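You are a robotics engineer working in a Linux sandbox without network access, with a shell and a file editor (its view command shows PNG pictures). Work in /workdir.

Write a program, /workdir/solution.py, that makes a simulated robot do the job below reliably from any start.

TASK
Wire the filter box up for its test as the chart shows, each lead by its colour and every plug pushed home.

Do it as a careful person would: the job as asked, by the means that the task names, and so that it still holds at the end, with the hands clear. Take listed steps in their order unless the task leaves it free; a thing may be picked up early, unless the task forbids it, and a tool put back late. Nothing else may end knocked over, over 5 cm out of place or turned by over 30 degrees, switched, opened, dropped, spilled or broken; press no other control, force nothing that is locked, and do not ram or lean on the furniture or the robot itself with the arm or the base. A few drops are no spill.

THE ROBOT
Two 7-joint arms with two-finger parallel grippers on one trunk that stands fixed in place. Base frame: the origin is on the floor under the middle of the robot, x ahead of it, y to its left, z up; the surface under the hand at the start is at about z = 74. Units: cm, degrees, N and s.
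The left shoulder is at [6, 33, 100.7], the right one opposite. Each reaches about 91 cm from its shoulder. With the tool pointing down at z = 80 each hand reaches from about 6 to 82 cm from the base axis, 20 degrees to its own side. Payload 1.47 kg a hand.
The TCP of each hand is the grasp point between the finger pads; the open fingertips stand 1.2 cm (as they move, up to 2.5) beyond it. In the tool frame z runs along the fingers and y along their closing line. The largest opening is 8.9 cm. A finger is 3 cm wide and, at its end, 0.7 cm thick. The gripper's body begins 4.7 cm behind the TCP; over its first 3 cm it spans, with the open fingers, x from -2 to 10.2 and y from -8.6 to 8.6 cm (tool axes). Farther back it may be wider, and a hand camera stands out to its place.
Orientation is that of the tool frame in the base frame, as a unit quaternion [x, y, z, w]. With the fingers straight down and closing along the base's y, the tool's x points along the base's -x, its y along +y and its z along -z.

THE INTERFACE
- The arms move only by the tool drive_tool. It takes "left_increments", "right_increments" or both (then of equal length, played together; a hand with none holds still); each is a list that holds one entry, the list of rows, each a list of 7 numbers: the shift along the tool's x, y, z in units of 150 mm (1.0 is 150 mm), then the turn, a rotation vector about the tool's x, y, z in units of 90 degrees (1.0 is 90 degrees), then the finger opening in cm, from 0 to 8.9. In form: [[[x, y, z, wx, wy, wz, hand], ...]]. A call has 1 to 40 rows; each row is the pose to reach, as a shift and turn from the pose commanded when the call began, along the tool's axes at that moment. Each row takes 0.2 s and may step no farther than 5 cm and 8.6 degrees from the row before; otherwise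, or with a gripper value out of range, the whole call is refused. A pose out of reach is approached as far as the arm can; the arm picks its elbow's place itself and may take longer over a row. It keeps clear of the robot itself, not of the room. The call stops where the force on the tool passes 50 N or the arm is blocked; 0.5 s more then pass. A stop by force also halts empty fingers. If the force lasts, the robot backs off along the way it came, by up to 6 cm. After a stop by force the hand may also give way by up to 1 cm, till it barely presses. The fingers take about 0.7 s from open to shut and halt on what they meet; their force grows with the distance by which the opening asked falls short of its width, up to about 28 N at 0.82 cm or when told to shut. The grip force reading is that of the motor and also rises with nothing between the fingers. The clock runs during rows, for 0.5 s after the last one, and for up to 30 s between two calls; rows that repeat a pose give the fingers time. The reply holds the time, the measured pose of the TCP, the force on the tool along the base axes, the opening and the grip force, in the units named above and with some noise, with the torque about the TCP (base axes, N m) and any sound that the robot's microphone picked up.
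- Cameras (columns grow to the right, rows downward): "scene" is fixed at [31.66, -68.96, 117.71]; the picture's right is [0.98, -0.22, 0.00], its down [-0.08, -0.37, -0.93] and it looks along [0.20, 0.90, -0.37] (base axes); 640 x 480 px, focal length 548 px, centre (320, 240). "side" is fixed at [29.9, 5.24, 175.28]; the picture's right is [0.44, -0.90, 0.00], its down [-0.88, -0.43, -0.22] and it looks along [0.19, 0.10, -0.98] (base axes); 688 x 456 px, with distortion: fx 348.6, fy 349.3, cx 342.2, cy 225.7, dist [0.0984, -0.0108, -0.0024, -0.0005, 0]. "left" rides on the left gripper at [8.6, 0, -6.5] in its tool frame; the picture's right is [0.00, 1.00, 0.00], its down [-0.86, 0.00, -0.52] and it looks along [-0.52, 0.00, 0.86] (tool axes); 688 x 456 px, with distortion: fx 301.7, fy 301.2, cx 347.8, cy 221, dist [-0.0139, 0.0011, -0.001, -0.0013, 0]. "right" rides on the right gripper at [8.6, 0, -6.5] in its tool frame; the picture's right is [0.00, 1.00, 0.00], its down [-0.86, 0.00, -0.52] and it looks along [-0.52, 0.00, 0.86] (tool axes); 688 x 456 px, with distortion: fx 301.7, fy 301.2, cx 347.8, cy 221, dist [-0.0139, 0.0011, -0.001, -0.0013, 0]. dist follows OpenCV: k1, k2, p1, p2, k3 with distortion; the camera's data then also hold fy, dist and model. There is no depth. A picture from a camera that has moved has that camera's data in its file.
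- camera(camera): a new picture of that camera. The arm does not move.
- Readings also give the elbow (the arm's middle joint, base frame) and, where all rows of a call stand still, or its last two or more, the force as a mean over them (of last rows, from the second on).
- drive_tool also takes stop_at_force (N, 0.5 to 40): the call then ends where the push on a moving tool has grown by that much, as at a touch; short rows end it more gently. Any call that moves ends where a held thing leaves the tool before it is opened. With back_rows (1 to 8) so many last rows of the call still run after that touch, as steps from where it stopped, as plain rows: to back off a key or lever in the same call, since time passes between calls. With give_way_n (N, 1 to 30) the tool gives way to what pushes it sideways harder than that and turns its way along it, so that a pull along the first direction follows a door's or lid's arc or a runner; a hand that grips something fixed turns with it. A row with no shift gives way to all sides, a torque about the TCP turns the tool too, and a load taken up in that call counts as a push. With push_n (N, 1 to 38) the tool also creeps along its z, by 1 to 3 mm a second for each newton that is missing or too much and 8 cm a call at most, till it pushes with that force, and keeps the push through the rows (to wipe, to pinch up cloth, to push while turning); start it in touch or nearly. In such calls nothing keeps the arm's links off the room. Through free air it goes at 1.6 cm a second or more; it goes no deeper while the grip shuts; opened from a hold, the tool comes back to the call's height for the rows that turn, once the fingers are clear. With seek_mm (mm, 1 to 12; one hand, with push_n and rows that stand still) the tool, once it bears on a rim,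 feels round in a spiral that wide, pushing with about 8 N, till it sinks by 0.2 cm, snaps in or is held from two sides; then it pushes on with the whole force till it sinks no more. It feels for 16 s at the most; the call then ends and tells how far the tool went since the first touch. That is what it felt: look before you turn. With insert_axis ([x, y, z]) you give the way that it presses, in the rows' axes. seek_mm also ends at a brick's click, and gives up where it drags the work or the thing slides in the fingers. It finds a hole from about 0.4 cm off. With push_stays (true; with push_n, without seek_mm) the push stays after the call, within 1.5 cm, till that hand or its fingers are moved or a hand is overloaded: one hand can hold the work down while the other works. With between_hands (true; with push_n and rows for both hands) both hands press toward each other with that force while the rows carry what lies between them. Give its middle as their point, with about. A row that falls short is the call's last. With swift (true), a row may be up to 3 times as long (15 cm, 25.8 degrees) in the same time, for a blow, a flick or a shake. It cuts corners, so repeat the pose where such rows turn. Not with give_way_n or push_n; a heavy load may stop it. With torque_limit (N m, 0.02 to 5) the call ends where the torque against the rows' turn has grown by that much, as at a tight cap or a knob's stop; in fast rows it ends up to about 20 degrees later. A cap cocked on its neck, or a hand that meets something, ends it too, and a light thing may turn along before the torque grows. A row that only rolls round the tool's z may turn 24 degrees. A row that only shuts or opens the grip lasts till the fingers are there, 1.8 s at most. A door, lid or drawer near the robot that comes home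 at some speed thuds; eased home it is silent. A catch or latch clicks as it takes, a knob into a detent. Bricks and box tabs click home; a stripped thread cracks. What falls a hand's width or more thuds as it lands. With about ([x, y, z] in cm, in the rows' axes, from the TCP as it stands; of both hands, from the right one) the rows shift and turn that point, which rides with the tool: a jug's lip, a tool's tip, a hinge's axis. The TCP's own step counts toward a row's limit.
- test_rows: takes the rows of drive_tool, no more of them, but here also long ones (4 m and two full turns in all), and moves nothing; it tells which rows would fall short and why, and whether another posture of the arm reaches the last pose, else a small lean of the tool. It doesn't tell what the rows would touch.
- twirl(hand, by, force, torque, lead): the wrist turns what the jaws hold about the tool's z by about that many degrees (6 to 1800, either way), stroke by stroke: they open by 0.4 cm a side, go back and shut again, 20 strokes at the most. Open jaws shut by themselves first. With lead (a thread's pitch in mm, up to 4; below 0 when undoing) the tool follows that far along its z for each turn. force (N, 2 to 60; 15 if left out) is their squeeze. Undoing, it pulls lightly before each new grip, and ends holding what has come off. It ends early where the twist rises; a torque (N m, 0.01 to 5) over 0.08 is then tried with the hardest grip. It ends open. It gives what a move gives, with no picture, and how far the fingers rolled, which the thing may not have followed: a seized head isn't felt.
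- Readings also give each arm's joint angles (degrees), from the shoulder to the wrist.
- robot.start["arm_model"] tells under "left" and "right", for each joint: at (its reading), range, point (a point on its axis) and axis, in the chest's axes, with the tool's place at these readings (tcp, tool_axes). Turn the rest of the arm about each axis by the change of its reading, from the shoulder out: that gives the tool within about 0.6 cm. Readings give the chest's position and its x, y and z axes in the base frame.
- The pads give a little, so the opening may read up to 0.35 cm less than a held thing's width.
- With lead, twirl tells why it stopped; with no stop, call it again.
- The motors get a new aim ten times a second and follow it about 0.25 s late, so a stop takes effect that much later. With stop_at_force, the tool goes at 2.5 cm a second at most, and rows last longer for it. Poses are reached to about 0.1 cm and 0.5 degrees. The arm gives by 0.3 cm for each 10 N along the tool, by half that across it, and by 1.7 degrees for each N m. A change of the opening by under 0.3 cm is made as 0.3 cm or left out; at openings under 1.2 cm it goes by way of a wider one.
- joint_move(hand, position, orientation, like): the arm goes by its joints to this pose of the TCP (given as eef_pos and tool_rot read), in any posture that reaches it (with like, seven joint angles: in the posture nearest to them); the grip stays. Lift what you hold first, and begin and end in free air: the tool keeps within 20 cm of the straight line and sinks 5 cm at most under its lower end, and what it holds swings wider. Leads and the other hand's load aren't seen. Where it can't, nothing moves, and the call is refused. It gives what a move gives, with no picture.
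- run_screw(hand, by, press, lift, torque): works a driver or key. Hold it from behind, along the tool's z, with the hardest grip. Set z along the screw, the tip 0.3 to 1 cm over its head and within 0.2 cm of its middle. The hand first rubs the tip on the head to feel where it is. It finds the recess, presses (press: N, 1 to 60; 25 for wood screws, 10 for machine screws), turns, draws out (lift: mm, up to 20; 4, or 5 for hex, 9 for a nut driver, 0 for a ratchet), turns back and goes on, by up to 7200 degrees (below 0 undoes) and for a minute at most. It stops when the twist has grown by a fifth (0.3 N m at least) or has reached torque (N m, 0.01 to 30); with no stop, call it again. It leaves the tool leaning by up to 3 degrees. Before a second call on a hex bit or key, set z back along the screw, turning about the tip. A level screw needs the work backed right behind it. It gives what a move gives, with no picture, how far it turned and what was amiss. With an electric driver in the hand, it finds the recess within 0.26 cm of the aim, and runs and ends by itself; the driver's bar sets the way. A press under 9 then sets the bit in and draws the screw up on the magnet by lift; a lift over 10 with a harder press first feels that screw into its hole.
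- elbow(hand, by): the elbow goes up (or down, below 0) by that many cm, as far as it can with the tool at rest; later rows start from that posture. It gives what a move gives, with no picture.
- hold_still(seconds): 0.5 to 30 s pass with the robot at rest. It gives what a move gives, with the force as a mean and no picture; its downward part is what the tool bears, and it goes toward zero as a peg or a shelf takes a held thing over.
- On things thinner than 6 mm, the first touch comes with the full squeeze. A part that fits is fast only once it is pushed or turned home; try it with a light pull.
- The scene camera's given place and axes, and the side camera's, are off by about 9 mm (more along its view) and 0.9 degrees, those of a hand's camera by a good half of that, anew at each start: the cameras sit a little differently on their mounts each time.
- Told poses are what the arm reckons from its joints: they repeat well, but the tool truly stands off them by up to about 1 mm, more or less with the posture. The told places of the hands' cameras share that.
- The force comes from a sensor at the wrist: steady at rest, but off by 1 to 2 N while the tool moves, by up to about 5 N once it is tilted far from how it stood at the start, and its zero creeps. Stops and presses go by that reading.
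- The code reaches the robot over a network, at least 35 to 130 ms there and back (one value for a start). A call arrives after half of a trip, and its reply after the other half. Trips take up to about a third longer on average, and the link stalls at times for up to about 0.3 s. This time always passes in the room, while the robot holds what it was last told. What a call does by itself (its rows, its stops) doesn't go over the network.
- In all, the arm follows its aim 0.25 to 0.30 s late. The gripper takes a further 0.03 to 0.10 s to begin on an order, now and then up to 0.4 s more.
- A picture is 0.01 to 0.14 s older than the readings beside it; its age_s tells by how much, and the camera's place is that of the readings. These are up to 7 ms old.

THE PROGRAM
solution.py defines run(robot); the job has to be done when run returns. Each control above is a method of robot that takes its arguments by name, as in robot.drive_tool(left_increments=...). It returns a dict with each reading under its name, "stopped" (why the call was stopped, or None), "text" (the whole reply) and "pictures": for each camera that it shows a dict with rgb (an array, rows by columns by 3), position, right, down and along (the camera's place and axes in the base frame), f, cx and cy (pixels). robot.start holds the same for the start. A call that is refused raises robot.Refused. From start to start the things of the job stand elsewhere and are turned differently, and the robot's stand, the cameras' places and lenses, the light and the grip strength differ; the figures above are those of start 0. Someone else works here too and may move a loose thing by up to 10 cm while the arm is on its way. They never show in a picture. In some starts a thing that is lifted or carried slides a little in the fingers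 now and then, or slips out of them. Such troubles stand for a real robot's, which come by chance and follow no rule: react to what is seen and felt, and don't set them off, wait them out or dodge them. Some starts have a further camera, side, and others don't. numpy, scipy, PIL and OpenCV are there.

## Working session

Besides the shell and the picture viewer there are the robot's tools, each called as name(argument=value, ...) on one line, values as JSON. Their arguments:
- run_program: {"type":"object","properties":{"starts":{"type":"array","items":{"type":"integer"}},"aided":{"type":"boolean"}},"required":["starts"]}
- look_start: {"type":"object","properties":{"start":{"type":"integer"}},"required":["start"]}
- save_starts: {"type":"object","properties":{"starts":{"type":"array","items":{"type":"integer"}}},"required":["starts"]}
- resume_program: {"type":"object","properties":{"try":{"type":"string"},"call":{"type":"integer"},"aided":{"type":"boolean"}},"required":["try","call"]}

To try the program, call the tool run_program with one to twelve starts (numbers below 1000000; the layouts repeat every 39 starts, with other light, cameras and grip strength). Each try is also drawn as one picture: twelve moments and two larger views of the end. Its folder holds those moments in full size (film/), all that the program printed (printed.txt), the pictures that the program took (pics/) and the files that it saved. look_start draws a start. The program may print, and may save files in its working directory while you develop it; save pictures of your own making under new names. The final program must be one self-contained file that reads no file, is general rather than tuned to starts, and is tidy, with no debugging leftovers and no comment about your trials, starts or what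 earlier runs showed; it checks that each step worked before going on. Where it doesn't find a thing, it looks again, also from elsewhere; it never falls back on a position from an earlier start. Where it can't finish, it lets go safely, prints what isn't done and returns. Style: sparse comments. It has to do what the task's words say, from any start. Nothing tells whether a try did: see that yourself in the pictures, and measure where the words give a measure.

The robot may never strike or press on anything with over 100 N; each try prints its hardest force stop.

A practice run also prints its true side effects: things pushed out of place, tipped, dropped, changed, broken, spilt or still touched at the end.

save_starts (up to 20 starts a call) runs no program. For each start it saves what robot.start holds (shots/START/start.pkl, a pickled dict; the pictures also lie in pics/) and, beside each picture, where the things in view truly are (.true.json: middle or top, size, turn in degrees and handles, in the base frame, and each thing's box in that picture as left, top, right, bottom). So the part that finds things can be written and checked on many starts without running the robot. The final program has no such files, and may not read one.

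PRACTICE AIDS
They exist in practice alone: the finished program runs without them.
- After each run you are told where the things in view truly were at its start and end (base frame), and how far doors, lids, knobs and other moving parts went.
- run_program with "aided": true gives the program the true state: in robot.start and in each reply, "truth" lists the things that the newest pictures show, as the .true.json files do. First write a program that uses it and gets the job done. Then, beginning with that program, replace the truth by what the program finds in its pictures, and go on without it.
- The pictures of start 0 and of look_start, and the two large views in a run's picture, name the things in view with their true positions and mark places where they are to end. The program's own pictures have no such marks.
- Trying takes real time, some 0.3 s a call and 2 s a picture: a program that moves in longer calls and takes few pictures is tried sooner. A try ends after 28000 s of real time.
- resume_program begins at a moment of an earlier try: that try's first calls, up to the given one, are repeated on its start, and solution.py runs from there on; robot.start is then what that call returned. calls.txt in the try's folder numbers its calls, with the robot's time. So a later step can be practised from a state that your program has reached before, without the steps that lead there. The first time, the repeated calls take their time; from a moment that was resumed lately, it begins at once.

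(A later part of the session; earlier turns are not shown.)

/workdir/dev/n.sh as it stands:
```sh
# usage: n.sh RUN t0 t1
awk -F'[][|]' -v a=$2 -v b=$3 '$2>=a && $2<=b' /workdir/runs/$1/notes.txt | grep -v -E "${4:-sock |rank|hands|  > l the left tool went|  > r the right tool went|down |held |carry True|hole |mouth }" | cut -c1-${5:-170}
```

run_program(starts=[1173,1175,1178,1181,1182,1185,1203,1183,1186,1187,1190,1197])

```text
start 1173: the program ran to its end; ended at 471 s after 269 calls; force stops 0; side effects: none; picture: runs/031_start1173/film.png
truly, at the start (base frame, cm): red lead middle [32.2, 21.9, 74.3]; red plug middle [44.4, 18.5, 74.7], turned -122.0 degrees; red plug middle [40.6, 12.4, 74.7], turned -122.0 degrees; yellow lead middle [33.7, -6.3, 74.3]; yellow plug middle [45.0, -0.3, 74.7], turned -77.0 degrees; yellow plug middle [46.6, -7.3, 74.7], turned -77.0 degrees; green lead middle [31.2, -16.5, 74.3]; green plug middle [44.1, -14.9, 74.7], turned -99.0 degrees; green plug middle [42.7, -22.0, 74.7], turned -101.0 degrees; blue lead middle [30.4, -30.0, 74.3]; blue plug middle [43.1, -27.5, 74.7], turned -95.0 degrees; blue plug middle [42.4, -34.7, 74.7], turned -95.0 degrees; signal generator middle [56.7, -33.5, 78.7], turned -91.0 degrees; oscilloscope middle [57.5, -14.0, 80.7], turned -90.0 degrees; filter box middle [58.0, 4.0, 77.7], turned -90.0 degrees; power unit middle [57.2, 18.5, 78.2], turned -79.0 degrees
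truly, at the end (base frame, cm): red lead middle [38.5, 11.5, 76.2]; red plug middle [49.9, 17.1, 78.3], turned -80.0 degrees; red plug middle [50.7, 8.8, 78.2], turned -90.0 degrees; yellow lead middle [38.9, -2.4, 76.0]; yellow plug middle [50.9, 4.0, 78.2], turned -90.0 degrees; yellow plug middle [50.9, -8.4, 78.2], turned -90.0 degrees; green lead middle [40.6, -14.8, 76.2]; green plug middle [50.9, -0.8, 78.2], turned -90.0 degrees; green plug middle [50.0, -29.4, 78.2], turned -91.0 degrees; blue lead middle [38.6, -27.5, 76.1]; blue plug middle [50.8, -19.6, 78.2], turned -90.0 degrees; blue plug middle [49.9, -36.4, 78.2], turned -91.0 degrees; signal generator middle [56.7, -33.5, 78.7], turned -91.0 degrees; filter box middle [58.1, 4.0, 77.7], turned -90.0 degrees; oscilloscope middle [57.6, -14.0, 80.7], turned -90.0 degrees; power unit middle [57.2, 18.5, 78.2], turned -79.0 degrees
END {'==': 8, 'drag ': 1, 'press gap': 7, 'regrip': 1, 'seek': 2}

start 1175: the program ran to its end; ended at 512 s after 292 calls; force stops 0; side effects: none; picture: runs/031_start1175/film.png
truly, at the start (base frame, cm): red lead middle [40.4, 12.9, 74.3]; red plug middle [51.2, 19.5, 74.7], turned -75.0 degrees; red plug middle [53.0, 12.6, 74.7], turned -75.0 degrees; yellow lead middle [41.9, -11.1, 74.4]; yellow plug middle [50.5, -2.0, 74.7], turned -64.0 degrees; yellow plug middle [54.9, -8.0, 74.7], turned -62.0 degrees; green lead middle [34.4, -13.0, 74.3]; green plug middle [46.9, -10.7, 74.7], turned -95.0 degrees; green plug middle [46.6, -17.7, 74.7], turned -94.0 degrees; blue lead middle [37.0, -26.1, 74.3]; blue plug middle [49.7, -24.1, 74.7], turned -97.0 degrees; blue plug middle [48.9, -31.2, 74.7], turned -97.0 degrees; power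 unit middle [67.6, 17.1, 78.2], turned -90.0 degrees; oscilloscope middle [67.5, -14.0, 80.7], turned -90.0 degrees; filter box middle [68.0, 4.0, 77.7], turned -90.0 degrees; signal generator middle [67.5, -32.5, 78.7], turned -90.0 degrees
truly, at the end (base frame, cm): red lead middle [48.6, 12.4, 76.1]; red plug middle [60.3, 17.1, 78.2], turned -90.0 degrees; red plug middle [60.7, 8.7, 78.2], turned -89.0 degrees; yellow lead middle [48.9, -2.3, 76.0]; yellow plug middle [60.9, 4.0, 78.2], turned -90.0 degrees; yellow plug middle [60.9, -8.4, 78.2], turned -90.0 degrees; green lead middle [50.7, -14.7, 76.4]; green plug middle [60.9, -0.9, 78.2], turned -90.0 degrees; green plug middle [60.9, -28.5, 78.2], turned -90.0 degrees; blue lead middle [49.1, -27.4, 76.0]; blue plug middle [60.8, -19.6, 78.2], turned -90.0 degrees; blue plug middle [60.9, -35.5, 78.2], turned -90.0 degrees; signal generator middle [67.6, -32.5, 78.7], turned -90.0 degrees; filter box middle [68.1, 4.0, 77.7], turned -90.0 degrees; oscilloscope middle [67.6, -14.0, 80.7], turned -90.0 degrees; power unit middle [67.7, 17.1, 78.2], turned -90.0 degrees
END {'==': 8, 'press gap': 7}

start 1178: the program ran to its end; ended at 458 s after 257 calls; force stops 0; side effects: none; picture: runs/031_start1178/film.png
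truly, at the start (base frame, cm): red lead middle [33.8, 11.8, 74.4]; red plug middle [46.1, 16.9, 74.7], turned -80.0 degrees; red plug middle [45.4, 10.3, 74.7], turned -76.0 degrees; yellow lead middle [38.5, 2.3, 74.4]; yellow plug middle [51.3, 0.6, 74.7], turned -114.0 degrees; yellow plug middle [48.4, -6.0, 74.7], turned -115.0 degrees; green lead middle [37.8, -19.3, 74.3]; green plug middle [50.7, -18.5, 74.7], turned -103.0 degrees; green plug middle [49.1, -25.5, 74.7], turned -103.0 degrees; blue lead middle [32.5, -38.5, 74.3]; blue plug middle [44.0, -32.6, 74.7], turned -79.0 degrees; blue plug middle [45.4, -39.7, 74.7], turned -79.0 degrees; power unit middle [62.0, 17.4, 78.2], turned -87.0 degrees; oscilloscope middle [62.5, -14.0, 80.7], turned -90.0 degrees; filter box middle [63.0, 4.0, 77.7], turned -90.0 degrees; signal generator middle [62.5, -32.5, 78.7], turned -90.0 degrees
truly, at the end (base frame, cm): red lead middle [43.6, 10.6, 76.1]; red plug middle [54.7, 17.0, 78.2], turned -87.0 degrees; red plug middle [55.7, 8.8, 78.2], turned -90.0 degrees; yellow lead middle [44.2, -0.1, 76.1]; yellow plug middle [55.9, 4.0, 78.2], turned -90.0 degrees; yellow plug middle [55.9, -8.4, 78.2], turned -90.0 degrees; green lead middle [45.8, -14.6, 76.2]; green plug middle [55.9, -0.8, 78.2], turned -90.0 degrees; green plug middle [55.9, -28.4, 78.2], turned -91.0 degrees; blue lead middle [44.1, -27.6, 76.1]; blue plug middle [55.9, -19.6, 78.2], turned -90.0 degrees; blue plug middle [55.8, -35.5, 78.2], turned -90.0 degrees; signal generator middle [62.6, -32.5, 78.7], turned -90.0 degrees; filter box middle [63.1, 4.0, 77.7], turned -90.0 degrees; power unit middle [62.2, 17.4, 78.2], turned -87.0 degrees; oscilloscope middle [62.6, -14.0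, 80.7], turned -90.0 degrees
END {'==': 8, 'press gap': 7, 'seek': 2}

start 1181: the program ran to its end; ended at 2089 s after 933 calls; force stops 0; side effects: none; picture: runs/031_start1181/film.png
truly, at the start (base frame, cm): red lead middle [36.1, 16.4, 74.4]; red plug middle [49.0, 19.2, 74.7], turned -94.0 degrees; red plug middle [47.5, 12.3, 74.7], turned -91.0 degrees; yellow lead middle [33.3, 8.1, 74.4]; yellow plug middle [45.4, 8.1, 74.7], turned -108.0 degrees; yellow plug middle [45.0, 1.4, 74.7], turned -104.0 degrees; green lead middle [32.3, -23.2, 74.3]; green plug middle [40.8, -13.4, 74.7], turned -57.0 degrees; green plug middle [44.7, -19.5, 74.7], turned -57.0 degrees; blue lead middle [38.1, -36.4, 74.3]; blue plug middle [49.7, -30.7, 74.7], turned -80.0 degrees; blue plug middle [50.9, -37.8, 74.7], turned -80.0 degrees; signal generator middle [62.5, -32.5, 78.7], turned -90.0 degrees; oscilloscope middle [62.5, -14.0, 80.7], turned -90.0 degrees; filter box middle [63.0, 4.0, 77.7], turned -90.0 degrees; power unit middle [63.0, 16.5, 78.2], turned -90.0 degrees
truly, at the end (base frame, cm): red lead middle [44.0, 10.5, 76.2]; red plug middle [55.6, 16.5, 78.2], turned -90.0 degrees; red plug middle [55.7, 8.8, 78.2], turned -90.0 degrees; yellow lead middle [44.1, -0.4, 76.0]; yellow plug middle [55.9, 4.0, 78.2], turned -90.0 degrees; yellow plug middle [55.8, -8.4, 78.2], turned -90.0 degrees; green lead middle [43.0, -10.6, 75.2]; green plug middle [55.9, -0.8, 78.2], turned -90.0 degrees; green plug middle [49.8, -27.1, 74.7], turned -137.0 degrees; blue lead middle [40.1, -35.9, 75.2]; blue plug middle [43.3, -23.4, 74.7], turned -47.0 degrees; blue plug middle [55.8, -35.6, 78.2], turned -90.0 degrees; oscilloscope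 middle [62.6, -14.0, 80.7], turned -90.0 degrees; signal generator middle [62.6, -32.5, 78.7], turned -90.0 degrees; power unit middle [63.0, 16.5, 78.2], turned -90.0 degrees; filter box middle [63.1, 4.0, 77.7], turned -90.0 degrees
Not plugged in: generator OUT, scope TRIG
END {'==': 26, 'drag ': 19, 'part ': 1, 'no hole': 86, 'put back': 20, 'regrip': 19, 'lost box': 10, 'seek': 3}

start 1182: the program ran to its end; ended at 476 s after 267 calls; force stops 0; side effects: none; picture: runs/031_start1182/film.png
truly, at the start (base frame, cm): red lead middle [41.0, 15.0, 74.3]; red plug middle [53.5, 16.9, 74.7], turned -98.0 degrees; red plug middle [52.5, 9.7, 74.7], turned -98.0 degrees; yellow lead middle [43.2, -4.1, 74.3]; yellow plug middle [55.6, -0.7, 74.7], turned -91.0 degrees; yellow plug middle [55.5, -7.9, 74.7], turned -91.0 degrees; green lead middle [43.4, -19.6, 74.3]; green plug middle [54.5, -13.1, 74.7], turned -75.0 degrees; green plug middle [56.3, -20.1, 74.7], turned -81.0 degrees; blue lead middle [41.3, -26.5, 74.4]; blue plug middle [54.1, -27.8, 74.7], turned -106.0 degrees; blue plug middle [52.1, -32.2, 74.7], turned -102.0 degrees; power unit middle [68.0, 16.5, 78.2], turned -90.0 degrees; filter box middle [68.0, 4.0, 77.7], turned -90.0 degrees; oscilloscope middle [67.5, -14.0, 80.7], turned -90.0 degrees; signal generator middle [66.2, -33.5, 78.7], turned -94.0 degrees
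truly, at the end (base frame, cm): red lead middle [48.7, 12.3, 76.2]; red plug middle [60.6, 16.5, 78.3], turned -89.0 degrees; red plug middle [60.7, 8.8, 78.2], turned -90.0 degrees; yellow lead middle [48.9, -2.4, 76.0]; yellow plug middle [60.9, 4.0, 78.2], turned -90.0 degrees; yellow plug middle [60.9, -8.4, 78.2], turned -90.0 degrees; green lead middle [50.6, -14.6, 76.2]; green plug middle [60.9, -0.8, 78.2], turned -90.0 degrees; green plug middle [60.2, -29.1, 78.2], turned -94.0 degrees; blue lead middle [48.8, -26.3, 75.9]; blue plug middle [60.8, -19.6, 78.2], turned -90.0 degrees; blue plug middle [59.8, -36.0, 78.2], turned -94.0 degrees; signal generator middle [66.7, -33.5, 78.7], turned -94.0 degrees; filter box middle [68.1, 4.0, 77.7], turned -90.0 degrees; oscilloscope middle [67.6, -14.0, 80.7], turned -90.0 degrees; power unit middle [68.0, 16.5, 78.2], turned -90.0 degrees
END {'==': 8, 'drag ': 1, 'part ': 1, 'press gap': 7, 'regrip': 1, 'seek': 2}

start 1185: the program ran to its end; ended at 561 s after 319 calls; force stops 0; side effects: none; picture: runs/031_start1185/film.png
truly, at the start (base frame, cm): red lead middle [35.1, 9.4, 74.4]; red plug middle [42.5, 19.5, 74.7], turned -57.0 degrees; red plug middle [47.2, 13.8, 74.7], turned -53.0 degrees; yellow lead middle [34.1, 2.3, 74.4]; yellow plug middle [47.1, 1.0, 74.7], turned -111.0 degrees; yellow plug middle [44.2, -5.6, 74.7], turned -113.0 degrees; green lead middle [26.0, -13.4, 74.3]; green plug middle [38.4, -9.6, 74.7], turned -89.0 degrees; green plug middle [38.5, -16.8, 74.7], turned -89.0 degrees; blue lead middle [32.8, -30.5, 74.3]; blue plug middle [45.2, -34.1, 74.7], turned -122.0 degrees; blue plug middle [41.3, -40.2, 74.7], turned -122.0 degrees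; power unit middle [58.0, 16.5, 78.2], turned -90.0 degrees; filter box middle [58.0, 4.0, 77.7], turned -90.0 degrees; oscilloscope middle [57.5, -14.0, 80.7], turned -90.0 degrees; signal generator middle [57.1, -33.2, 78.7], turned -93.0 degrees
truly, at the end (base frame, cm): red lead middle [39.3, 9.7, 76.3]; red plug middle [50.6, 16.5, 78.2], turned -90.0 degrees; red plug middle [50.7, 8.8, 78.2], turned -90.0 degrees; yellow lead middle [39.0, -1.1, 76.0]; yellow plug middle [50.9, 4.0, 78.2], turned -90.0 degrees; yellow plug middle [50.8, -8.4, 78.2], turned -90.0 degrees; green lead middle [40.7, -14.7, 76.2]; green plug middle [50.9, -0.8, 78.2], turned -90.0 degrees; green plug middle [50.5, -28.8, 78.2], turned -93.0 degrees; blue lead middle [41.2, -27.2, 76.8]; blue plug middle [50.8, -19.6, 78.2], turned -90.0 degrees; blue plug middle [50.2, -35.8, 78.2], turned -93.0 degrees; signal generator middle [57.1, -33.2, 78.7], turned -93.0 degrees; filter box middle [58.1, 4.0, 77.7], turned -90.0 degrees; oscilloscope middle [57.6, -14.0, 80.7], turned -90.0 degrees; power unit middle [58.0, 16.5, 78.2], turned -90.0 degrees
END {'==': 9, 'drag ': 2, 'press gap': 7, 'regrip': 2, 'seek': 2}

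start 1203: the program ran to its end; ended at 486 s after 270 calls; force stops 0; side effects: none; picture: runs/031_start1203/film.png
truly, at the start (base frame, cm): red lead middle [26.8, 11.1, 74.3]; red plug middle [38.4, 16.1, 74.7], turned -83.0 degrees; red plug middle [39.3, 9.0, 74.7], turned -83.0 degrees; yellow lead middle [31.1, -6.6, 74.3]; yellow plug middle [43.6, -3.6, 74.7], turned -92.0 degrees; yellow plug middle [43.3, -10.8, 74.7], turned -92.0 degrees; green lead middle [32.8, -23.4, 74.3]; green plug middle [43.1, -15.6, 74.7], turned -69.0 degrees; green plug middle [45.6, -22.4, 74.7], turned -69.0 degrees; blue lead middle [30.2, -34.9, 74.3]; blue plug middle [42.5, -31.0, 74.7], turned -88.0 degrees; blue plug middle [42.7, -38.2, 74.7], turned -88.0 degrees; oscilloscope middle [57.5, -14.0, 80.7], turned -90.0 degrees; signal generator middle [56.6, -32.8, 78.7], turned -89.0 degrees; power unit middle [58.0, 16.5, 78.2], turned -90.0 degrees; filter box middle [58.0, 4.0, 77.7], turned -90.0 degrees
truly, at the end (base frame, cm): red lead middle [38.7, 12.3, 76.1]; red plug middle [50.6, 16.5, 78.2], turned -90.0 degrees; red plug middle [50.7, 8.7, 78.2], turned -90.0 degrees; yellow lead middle [38.9, -2.4, 75.9]; yellow plug middle [50.9, 3.9, 78.2], turned -90.0 degrees; yellow plug middle [50.9, -8.4, 78.2], turned -90.0 degrees; green lead middle [40.5, -14.8, 76.2]; green plug middle [50.9, -0.9, 78.2], turned -90.0 degrees; green plug middle [50.1, -28.9, 78.2], turned -89.0 degrees; blue lead middle [38.7, -27.7, 76.0]; blue plug middle [50.8, -19.6, 78.2], turned -90.0 degrees; blue plug middle [50.2, -35.8, 78.2], turned -89.0 degrees; signal generator middle [56.9, -32.8, 78.7], turned -89.0 degrees; filter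 box middle [58.1, 3.9, 77.7], turned -90.0 degrees; oscilloscope middle [57.6, -14.0, 80.7], turned -90.0 degrees; power unit middle [58.1, 16.5, 78.2], turned -90.0 degrees
END {'==': 8, 'press gap': 7, 'seek': 1}

start 1183: the program ran to its end; ended at 475 s after 268 calls; force stops 0; side effects: none; picture: runs/031_start1183/film.png
truly, at the start (base frame, cm): red lead middle [29.0, 27.6, 74.3]; red plug middle [41.4, 25.3, 74.7], turned -117.0 degrees; red plug middle [38.1, 18.9, 74.7], turned -117.0 degrees; yellow lead middle [32.1, 6.8, 74.3]; yellow plug middle [44.6, 9.8, 74.7], turned -93.0 degrees; yellow plug middle [44.3, 2.6, 74.7], turned -93.0 degrees; green lead middle [32.7, -5.5, 74.4]; green plug middle [45.3, -2.7, 74.7], turned -94.0 degrees; green plug middle [44.8, -9.9, 74.7], turned -94.0 degrees; blue lead middle [32.5, -11.4, 74.3]; blue plug middle [44.3, -6.2, 74.7], turned -84.0 degrees; blue plug middle [45.2, -13.4, 74.7], turned -84.0 degrees; oscilloscope middle [57.5, -4.0, 80.7], turned -90.0 degrees; signal generator middle [57.5, -22.5, 78.7], turned -90.0 degrees; power unit middle [56.1, 27.5, 78.2], turned -87.0 degrees; filter box middle [58.0, 14.0, 77.7], turned -90.0 degrees
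truly, at the end (base frame, cm): red lead middle [38.0, 21.6, 76.2]; red plug middle [49.1, 26.9, 78.3], turned -86.0 degrees; red plug middle [50.7, 18.8, 78.2], turned -90.0 degrees; yellow lead middle [38.9, 7.7, 75.9]; yellow plug middle [50.9, 14.0, 78.2], turned -90.0 degrees; yellow plug middle [50.9, 1.6, 78.2], turned -90.0 degrees; green lead middle [40.8, -4.7, 76.2]; green plug middle [50.9, 9.2, 78.2], turned -90.0 degrees; green plug middle [50.9, -18.5, 78.2], turned -91.0 degrees; blue lead middle [39.0, -17.6, 76.1]; blue plug middle [50.8, -9.6, 78.2], turned -90.0 degrees; blue plug middle [50.9, -25.5, 78.2], turned -90.0 degrees; power unit middle [56.5, 27.4, 78.2], turned -86.0 degrees; signal generator middle [57.6, -22.5, 78.7], turned -90.0 degrees; filter box middle [58.1, 14.0, 77.7], turned -90.0 degrees; oscilloscope middle [57.6, -4.0, 80.7], turned -90.0 degrees
END {'==': 8, 'drag ': 1, 'press gap': 7, 'regrip': 1, 'seek': 2}

start 1186: the program ran to its end; ended at 493 s after 274 calls; force stops 0; side effects: none; picture: runs/031_start1186/film.png
truly, at the start (base frame, cm): red lead middle [48.1, 22.8, 74.3]; red plug middle [60.6, 25.0, 74.7], turned -97.0 degrees; red plug middle [59.8, 17.9, 74.7], turned -97.0 degrees; yellow lead middle [43.7, 5.0, 74.3]; yellow plug middle [54.5, 12.1, 74.7], turned -73.0 degrees; yellow plug middle [56.6, 5.2, 74.7], turned -74.0 degrees; green lead middle [45.8, -1.1, 74.5]; green plug middle [58.2, -4.5, 74.7], turned -121.0 degrees; green plug middle [54.5, -10.7, 74.7], turned -121.0 degrees; blue lead middle [37.2, -23.2, 74.2]; blue plug middle [49.7, -20.1, 74.7], turned -93.0 degrees; blue plug middle [49.4, -27.3, 74.7], turned -93.0 degrees; signal generator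 middle [71.8, -23.5, 78.7], turned -95.0 degrees; power unit middle [72.0, 28.0, 78.2], turned -81.0 degrees; oscilloscope middle [72.5, -4.0, 80.7], turned -90.0 degrees; filter box middle [73.0, 14.0, 77.7], turned -90.0 degrees
truly, at the end (base frame, cm): red lead middle [53.3, 21.9, 76.2]; red plug middle [64.6, 26.8, 78.3], turned -81.0 degrees; red plug middle [65.7, 18.8, 78.2], turned -90.0 degrees; yellow lead middle [53.9, 7.9, 75.9]; yellow plug middle [65.9, 14.0, 78.2], turned -90.0 degrees; yellow plug middle [65.9, 1.6, 78.2], turned -90.0 degrees; green lead middle [55.7, -4.6, 76.2]; green plug middle [65.9, 9.2, 78.2], turned -89.0 degrees; green plug middle [65.6, -18.9, 78.2], turned -95.0 degrees; blue lead middle [53.7, -17.3, 76.1]; blue plug middle [65.9, -9.6, 78.2], turned -90.0 degrees; blue plug middle [65.1, -25.9, 78.2], turned -95.0 degrees; signal generator middle [72.0, -23.5, 78.7], turned -95.0 degrees; filter box middle [73.1, 14.0, 77.7], turned -90.0 degrees; power unit middle [72.0, 28.0, 78.2], turned -81.0 degrees; oscilloscope middle [72.6, -4.0, 80.7], turned -90.0 degrees
END {'==': 8, 'press gap': 7, 'seek': 3}

start 1187: the program ran to its end; ended at 552 s after 306 calls; force stops 0; side effects: none; picture: runs/031_start1187/film.png
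truly, at the start (base frame, cm): red lead middle [44.4, 17.4, 74.3]; red plug middle [56.0, 22.6, 74.7], turned -82.0 degrees; red plug middle [57.0, 15.5, 74.7], turned -82.0 degrees; yellow lead middle [39.1, 5.7, 74.3]; yellow plug middle [50.9, 10.9, 74.7], turned -82.0 degrees; yellow plug middle [51.9, 3.8, 74.7], turned -82.0 degrees; green lead middle [41.4, -9.7, 74.4]; green plug middle [53.7, -7.0, 74.7], turned -90.0 degrees; green plug middle [53.8, -14.2, 74.7], turned -90.0 degrees; blue lead middle [32.7, -8.3, 74.2]; blue plug middle [45.6, -8.1, 74.7], turned -105.0 degrees; blue plug middle [43.7, -15.0, 74.7], turned -105.0 degrees; power unit middle [67.4, 27.2, 78.2], turned -86.0 degrees; filter box middle [68.0, 14.0, 77.7], turned -90.0 degrees; oscilloscope middle [67.5, -4.0, 80.7], turned -90.0 degrees
truly, at the end (base frame, cm): red lead middle [48.5, 21.9, 76.1]; red plug middle [60.1, 26.7, 78.2], turned -86.0 degrees; red plug middle [60.7, 18.8, 78.2], turned -90.0 degrees; yellow lead middle [48.9, 7.6, 76.0]; yellow plug middle [60.9, 14.0, 78.2], turned -90.0 degrees; yellow plug middle [60.9, 1.6, 78.2], turned -90.0 degrees; green lead middle [50.7, -4.4, 76.4]; green plug middle [60.9, 9.2, 78.2], turned -90.0 degrees; green plug middle [60.9, -18.5, 78.2], turned -90.0 degrees; blue lead middle [49.1, -17.5, 76.0]; blue plug middle [60.9, -9.6, 78.2], turned -90.0 degrees; blue plug middle [60.9, -25.5, 78.2], turned -90.0 degrees; signal generator middle [67.6, -22.5, 78.7], turned -90.0 degrees; filter box middle [68.1, 14.0, 77.7], turned -90.0 degrees; power unit middle [67.5, 27.2, 78.2], turned -86.0 degrees; oscilloscope middle [67.6, -4.0, 80.7], turned -90.0 degrees
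END {'==': 8, 'drag ': 2, 'press gap': 7, 'regrip': 2, 'seek': 2}

start 1190: the program ran to its end; ended at 455 s after 254 calls; force stops 0; side effects: none; picture: runs/031_start1190/film.png
truly, at the start (base frame, cm): red lead middle [38.1, 38.4, 74.3]; red plug middle [50.7, 39.6, 74.7], turned -101.0 degrees; red plug middle [49.3, 32.5, 74.7], turned -101.0 degrees; yellow lead middle [38.0, 17.0, 74.5]; yellow plug middle [47.5, 25.7, 74.7], turned -63.0 degrees; yellow plug middle [50.7, 19.3, 74.7], turned -63.0 degrees; green lead middle [33.8, 10.2, 74.3]; green plug middle [46.1, 6.3, 74.7], turned -124.0 degrees; green plug middle [42.1, 0.3, 74.7], turned -124.0 degrees; blue lead middle [27.5, -4.2, 74.2]; blue plug middle [39.8, -8.0, 74.7], turned -124.0 degrees; blue plug middle [35.8, -14.0, 74.7], turned -124.0 degrees; signal generator middle [62.5, -12.5, 78.7], turned -90.0 degrees; oscilloscope middle [62.6, 6.0, 80.7], turned -90.0 degrees; power unit middle [61.2, 37.1, 78.2], turned -92.0 degrees; filter box middle [63.0, 24.0, 77.7], turned -90.0 degrees
truly, at the end (base frame, cm): red lead middle [42.9, 32.2, 76.0]; red plug middle [53.9, 37.3, 78.2], turned -92.0 degrees; red plug middle [55.7, 28.8, 78.1], turned -90.0 degrees; yellow lead middle [43.9, 17.3, 76.0]; yellow plug middle [55.9, 24.0, 78.2], turned -90.0 degrees; yellow plug middle [55.8, 11.6, 78.2], turned -90.0 degrees; green lead middle [45.7, 5.4, 76.5]; green plug middle [55.9, 19.2, 78.2], turned -90.0 degrees; green plug middle [55.9, -8.4, 78.2], turned -91.0 degrees; blue lead middle [44.0, -7.6, 76.0]; blue plug middle [55.8, 0.4, 78.2], turned -90.0 degrees; blue plug middle [55.8, -15.5, 78.2], turned -90.0 degrees; power unit middle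 [61.3, 37.0, 78.2], turned -92.0 degrees; signal generator middle [62.6, -12.5, 78.7], turned -90.0 degrees; filter box middle [63.1, 24.0, 77.7], turned -90.0 degrees; oscilloscope middle [62.6, 6.0, 80.7], turned -90.0 degrees
END {'==': 8, 'press gap': 7, 'seek': 2}

start 1197: the program ran to its end; ended at 613 s after 320 calls; force stops 0; side effects: none; picture: runs/031_start1197/film.png
truly, at the start (base frame, cm): red lead middle [30.7, 27.6, 74.3]; red plug middle [43.1, 30.6, 74.7], turned -93.0 degrees; red plug middle [42.7, 23.4, 74.7], turned -93.0 degrees; yellow lead middle [32.8, 1.6, 74.4]; yellow plug middle [44.4, 7.1, 74.7], turned -82.0 degrees; yellow plug middle [45.7, 0.0, 74.7], turned -85.0 degrees; green lead middle [30.9, -3.1, 74.4]; green plug middle [43.2, -5.8, 74.7], turned -117.0 degrees; green plug middle [40.4, -12.0, 74.7], turned -117.0 degrees; blue lead middle [33.7, -19.7, 74.3]; blue plug middle [46.2, -16.6, 74.7], turned -92.0 degrees; blue plug middle [45.9, -23.8, 74.7], turned -92.0 degrees; oscilloscope middle [57.5, -4.0, 80.7], turned -90.0 degrees; signal generator middle [57.5, -22.5, 78.7], turned -90.0 degrees; power unit middle [55.2, 27.7, 78.2], turned -82.0 degrees; filter box middle [58.0, 14.0, 77.7], turned -90.0 degrees
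truly, at the end (base frame, cm): red lead middle [37.6, 20.6, 76.2]; red plug middle [47.9, 26.6, 78.3], turned -82.0 degrees; red plug middle [50.7, 18.8, 78.2], turned -90.0 degrees; yellow lead middle [40.0, 4.2, 76.2]; yellow plug middle [50.9, 14.0, 78.2], turned -90.0 degrees; yellow plug middle [50.8, 1.6, 78.2], turned -90.0 degrees; green lead middle [41.3, -3.3, 76.2]; green plug middle [50.9, 9.2, 78.2], turned -90.0 degrees; green plug middle [50.9, -18.8, 78.2], turned -90.0 degrees; blue lead middle [39.1, -17.8, 76.1]; blue plug middle [50.8, -9.6, 78.2], turned -90.0 degrees; blue plug middle [50.9, -25.8, 78.2], turned -90.0 degrees; power unit middle [55.3, 27.7, 78.2], turned -82.0 degrees; signal generator middle [57.6, -22.8, 78.7], turned -90.0 degrees; filter box middle [58.1, 14.0, 77.7], turned -90.0 degrees; oscilloscope middle [57.6, -4.0, 80.7], turned -90.0 degrees
END {'==': 9, 'drag ': 3, 'part ': 1, 'press gap': 7, 'no hole': 1, 'put back': 1, 'regrip': 3, 'seek': 5}
```

```bash
cd /workdir; bash dev/n.sh 031_start1181 0 330 "sock |rank|hands|  > l the left tool went|  > r the right tool went|down |carry True|travel|loose|hover|high look|\] box " 190 | head -64; grep -E "\] hole |no hole" runs/031_start1181/notes.txt | awk '{print $NF}' | uniq -c | tr '\n' ';' | cut -c1-500
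```

```text
[1|0] found scope [ 57.6 -12.4  78.2] -1
[1|0] found generator [ 57.4 -31.   78.2] -1
[14|3] found filter [57.7  5.7 78.2] -1
[14|3] found supply [57.9 18.4 78.2] 0
[56|15] cal 68 [0.13 0.31 0.52] {'left': array([ 0.29,  0.1 , -0.38,  0.68,  0.66, -0.17]), 'right': array([-1.17, -0.29, -0.44, -0.13, -0.5 , -0.61])} 74.048649394235 [150.94 138.9  123.  ]
[65|16] chart {('generator', 'SYNC'): 'blue', ('generator', 'OUT'): 'green', ('scope', 'TRIG'): 'blue', ('scope', 'CH A'): 'yellow', ('filter', 'IN'): 'green', ('filter', 'OUT'): 'yellow', (
[78|20] cross [29.1 13.5] yellow 1.00 89 red 0.00 100
[78|20] cross [33.1 12.5] red 0.72 80 yellow 0.00 69
[78|20] crossed ('filter', '9V') ('filter', 'OUT') True
[78|20] == ('generator', 'OUT') green [ 45.8 -18.8  74.7] 32 right ('generator', 'OUT')
[84|21] grip c0.0 turn 0 open 2.8 behind 1.9 screened 0 firm 1
[91|22] shut w1.40 [-1.85  0.06  2.89] [ 45.71 -18.74  74.66] y33 p-1.9 m0.77 
[100|23] held [ 0.01 -0.02  0.05] [ 52.01 -28.47  78.21] y0 p1.0 m0.74 
[100|23] no hole
[110|25] held [-0.01  0.02 -0.03] [ 52.05 -28.52  78.16] y0 p-0.1 m0.74 
[110|25] no hole
[121|27] held [-0.02  0.01 -0.06] [ 52.05 -28.58  78.29] y0 p0.4 m0.70 
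[121|27] no hole
[131|29] held [ 0.01 -0.    0.04] [ 51.98 -28.5   78.16] y0 p-0.6 m0.75 
[131|29] no hole
[146|30] put back [0.02 0.06 0.05]
[149|30] NOT YET ('generator', 'OUT')
[157|31] == ('generator', 'SYNC') blue [ 52.1 -37.6  74.7] 9 right ('generator', 'SYNC')
[162|32] grip c0.0 turn 0 open 2.8 behind 1.9 screened 0 firm 1
[169|33] shut w1.40 [-1.81  0.03  3.03] [ 52.22 -37.62  74.64] y10 p-0.8 m0.74 
[174|34] held [-0.01  0.08 -0.03] [ 52.07 -35.33  78.29] y0 p0.9 m0.65 
[174|34] no hole
[184|36] held [-0.   -0.05 -0.01] [ 51.99 -35.6   78.24] y0 p-0.6 m0.67 
[184|36] no hole
[194|38] held [0.01 0.06 0.04] [ 52.07 -35.5   78.19] y0 p0.7 m0.66 
[194|38] no hole
[205|40] held [-0.01 -0.07 -0.05] [ 51.88 -35.56  78.31] y0 p-0.5 m0.68 
[205|40] no hole
[217|41] put back [ 0.09 -0.02  0.  ]
[220|41] NOT YET ('generator', 'SYNC')
[228|42] == ('generator', 'SYNC') blue [ 52.3 -37.8  74.7] 10 right ('generator', 'SYNC')
[232|43] grip c0.0 turn 0 open 2.8 behind 1.9 screened 0 firm 1
[243|43] drag [-4.3  1.6  2.3] 2.2 [ 0.5  0.  -0.1]
[246|44] regrip 2.3 0.0 [ 48.41 -36.01  74.75] y18 p0.0 m0.90 
[250|45] shut w1.40 [-1.75  0.04  3.  ] [ 48.35 -36.    74.72] y19 p-1.1 m0.72 
[256|46] held [-0.01  0.07 -0.03] [ 52.06 -35.44  78.27] y0 p0.5 m0.65 
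[256|46] no hole
[266|48] held [ 0.01 -0.02  0.02] [ 52.03 -35.5   78.18] y0 p0.1 m0.65 
[266|48] no hole
[276|50] held [0.   0.01 0.01] [ 52.03 -35.55  78.22] y0 p-0.0 m0.65 
[276|50] no hole
[286|52] held [-0.01 -0.05 -0.03] [ 51.96 -35.48  78.27] y0 p0.2 m0.66 
[286|52] no hole
[299|53] put back [0.   0.01 0.04]
[301|53] NOT YET ('generator', 'SYNC')
[310|54] == ('scope', 'TRIG') blue [ 52.4 -30.   74.7] 11 right ('scope', 'TRIG')
[314|55] grip c0.0 turn 0 open 2.8 behind 1.9 screened 0 firm 1
[321|56] shut w1.40 [-1.82  0.06  3.01] [ 52.45 -29.91  74.62] y11 p-1.0 m0.73 
[330|57] held [-0.01  0.02 -0.04] [ 51.98 -19.56  78.27] y0 p0.6 m0.72 
[330|57] no hole
     16 hole;      1 0.86;      1 0.97;      4 hole;      1 0.88;     43 hole;      1 0.76;     15 hole;      1 0.79;      4 hole;      1 0.82;      4 hole;
```

```bash
cd /workdir && ls && ls runs 2>/dev/null | tail -20; cat tmp/pics.py; cat dev/n.sh; wc -l src/*.py
```

```text
__pycache__
dev
pics
runs
shots
solution.py
src
start0
tmp
028_start794
029_start40
029_start42
029_start45
029_start47
029_start51
029_start54
030_start47
031_start1173
031_start1175
031_start1178
031_start1181
031_start1182
031_start1183
031_start1185
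031_start1186
031_start1187
031_start1190
031_start1197
031_start1203
import cv2,numpy as np,glob,sys
d='/workdir/runs/%s/'%sys.argv[1]
fs=[f for f in sorted(glob.glob(d+'pics/*.png')) if not f.split('/')[-1].startswith('000')]
ims=[]
for a in sys.argv[2:]:
    ims.append(cv2.resize(cv2.imread(d+a+'.png'),(456,456))[50:406] if a.startswith('map') else cv2.imread(fs[int(a)])[100:456,120:576])
while len(ims)%3: ims.append(np.zeros_like(ims[0]))
cv2.imwrite('/workdir/tmp/v.png',np.vstack([np.hstack(ims[i:i+3]) for i in range(0,len(ims),3)]))
# usage: n.sh RUN t0 t1
awk -F'[][|]' -v a=$2 -v b=$3 '$2>=a && $2<=b' /workdir/runs/$1/notes.txt | grep -v -E "${4:-sock |rank|hands|  > l the left tool went|  > r the right tool went|down |held |carry True|hole |mouth }" | cut -c1-${5:-170}
   46 src/a_head.py
  113 src/b_view.py
  175 src/c_box.py
  152 src/d_plug.py
   55 src/dz_lead.py
  236 src/e_arm.py
  112 src/f_grip.py
  712 src/g_job.py
 1601 total
```

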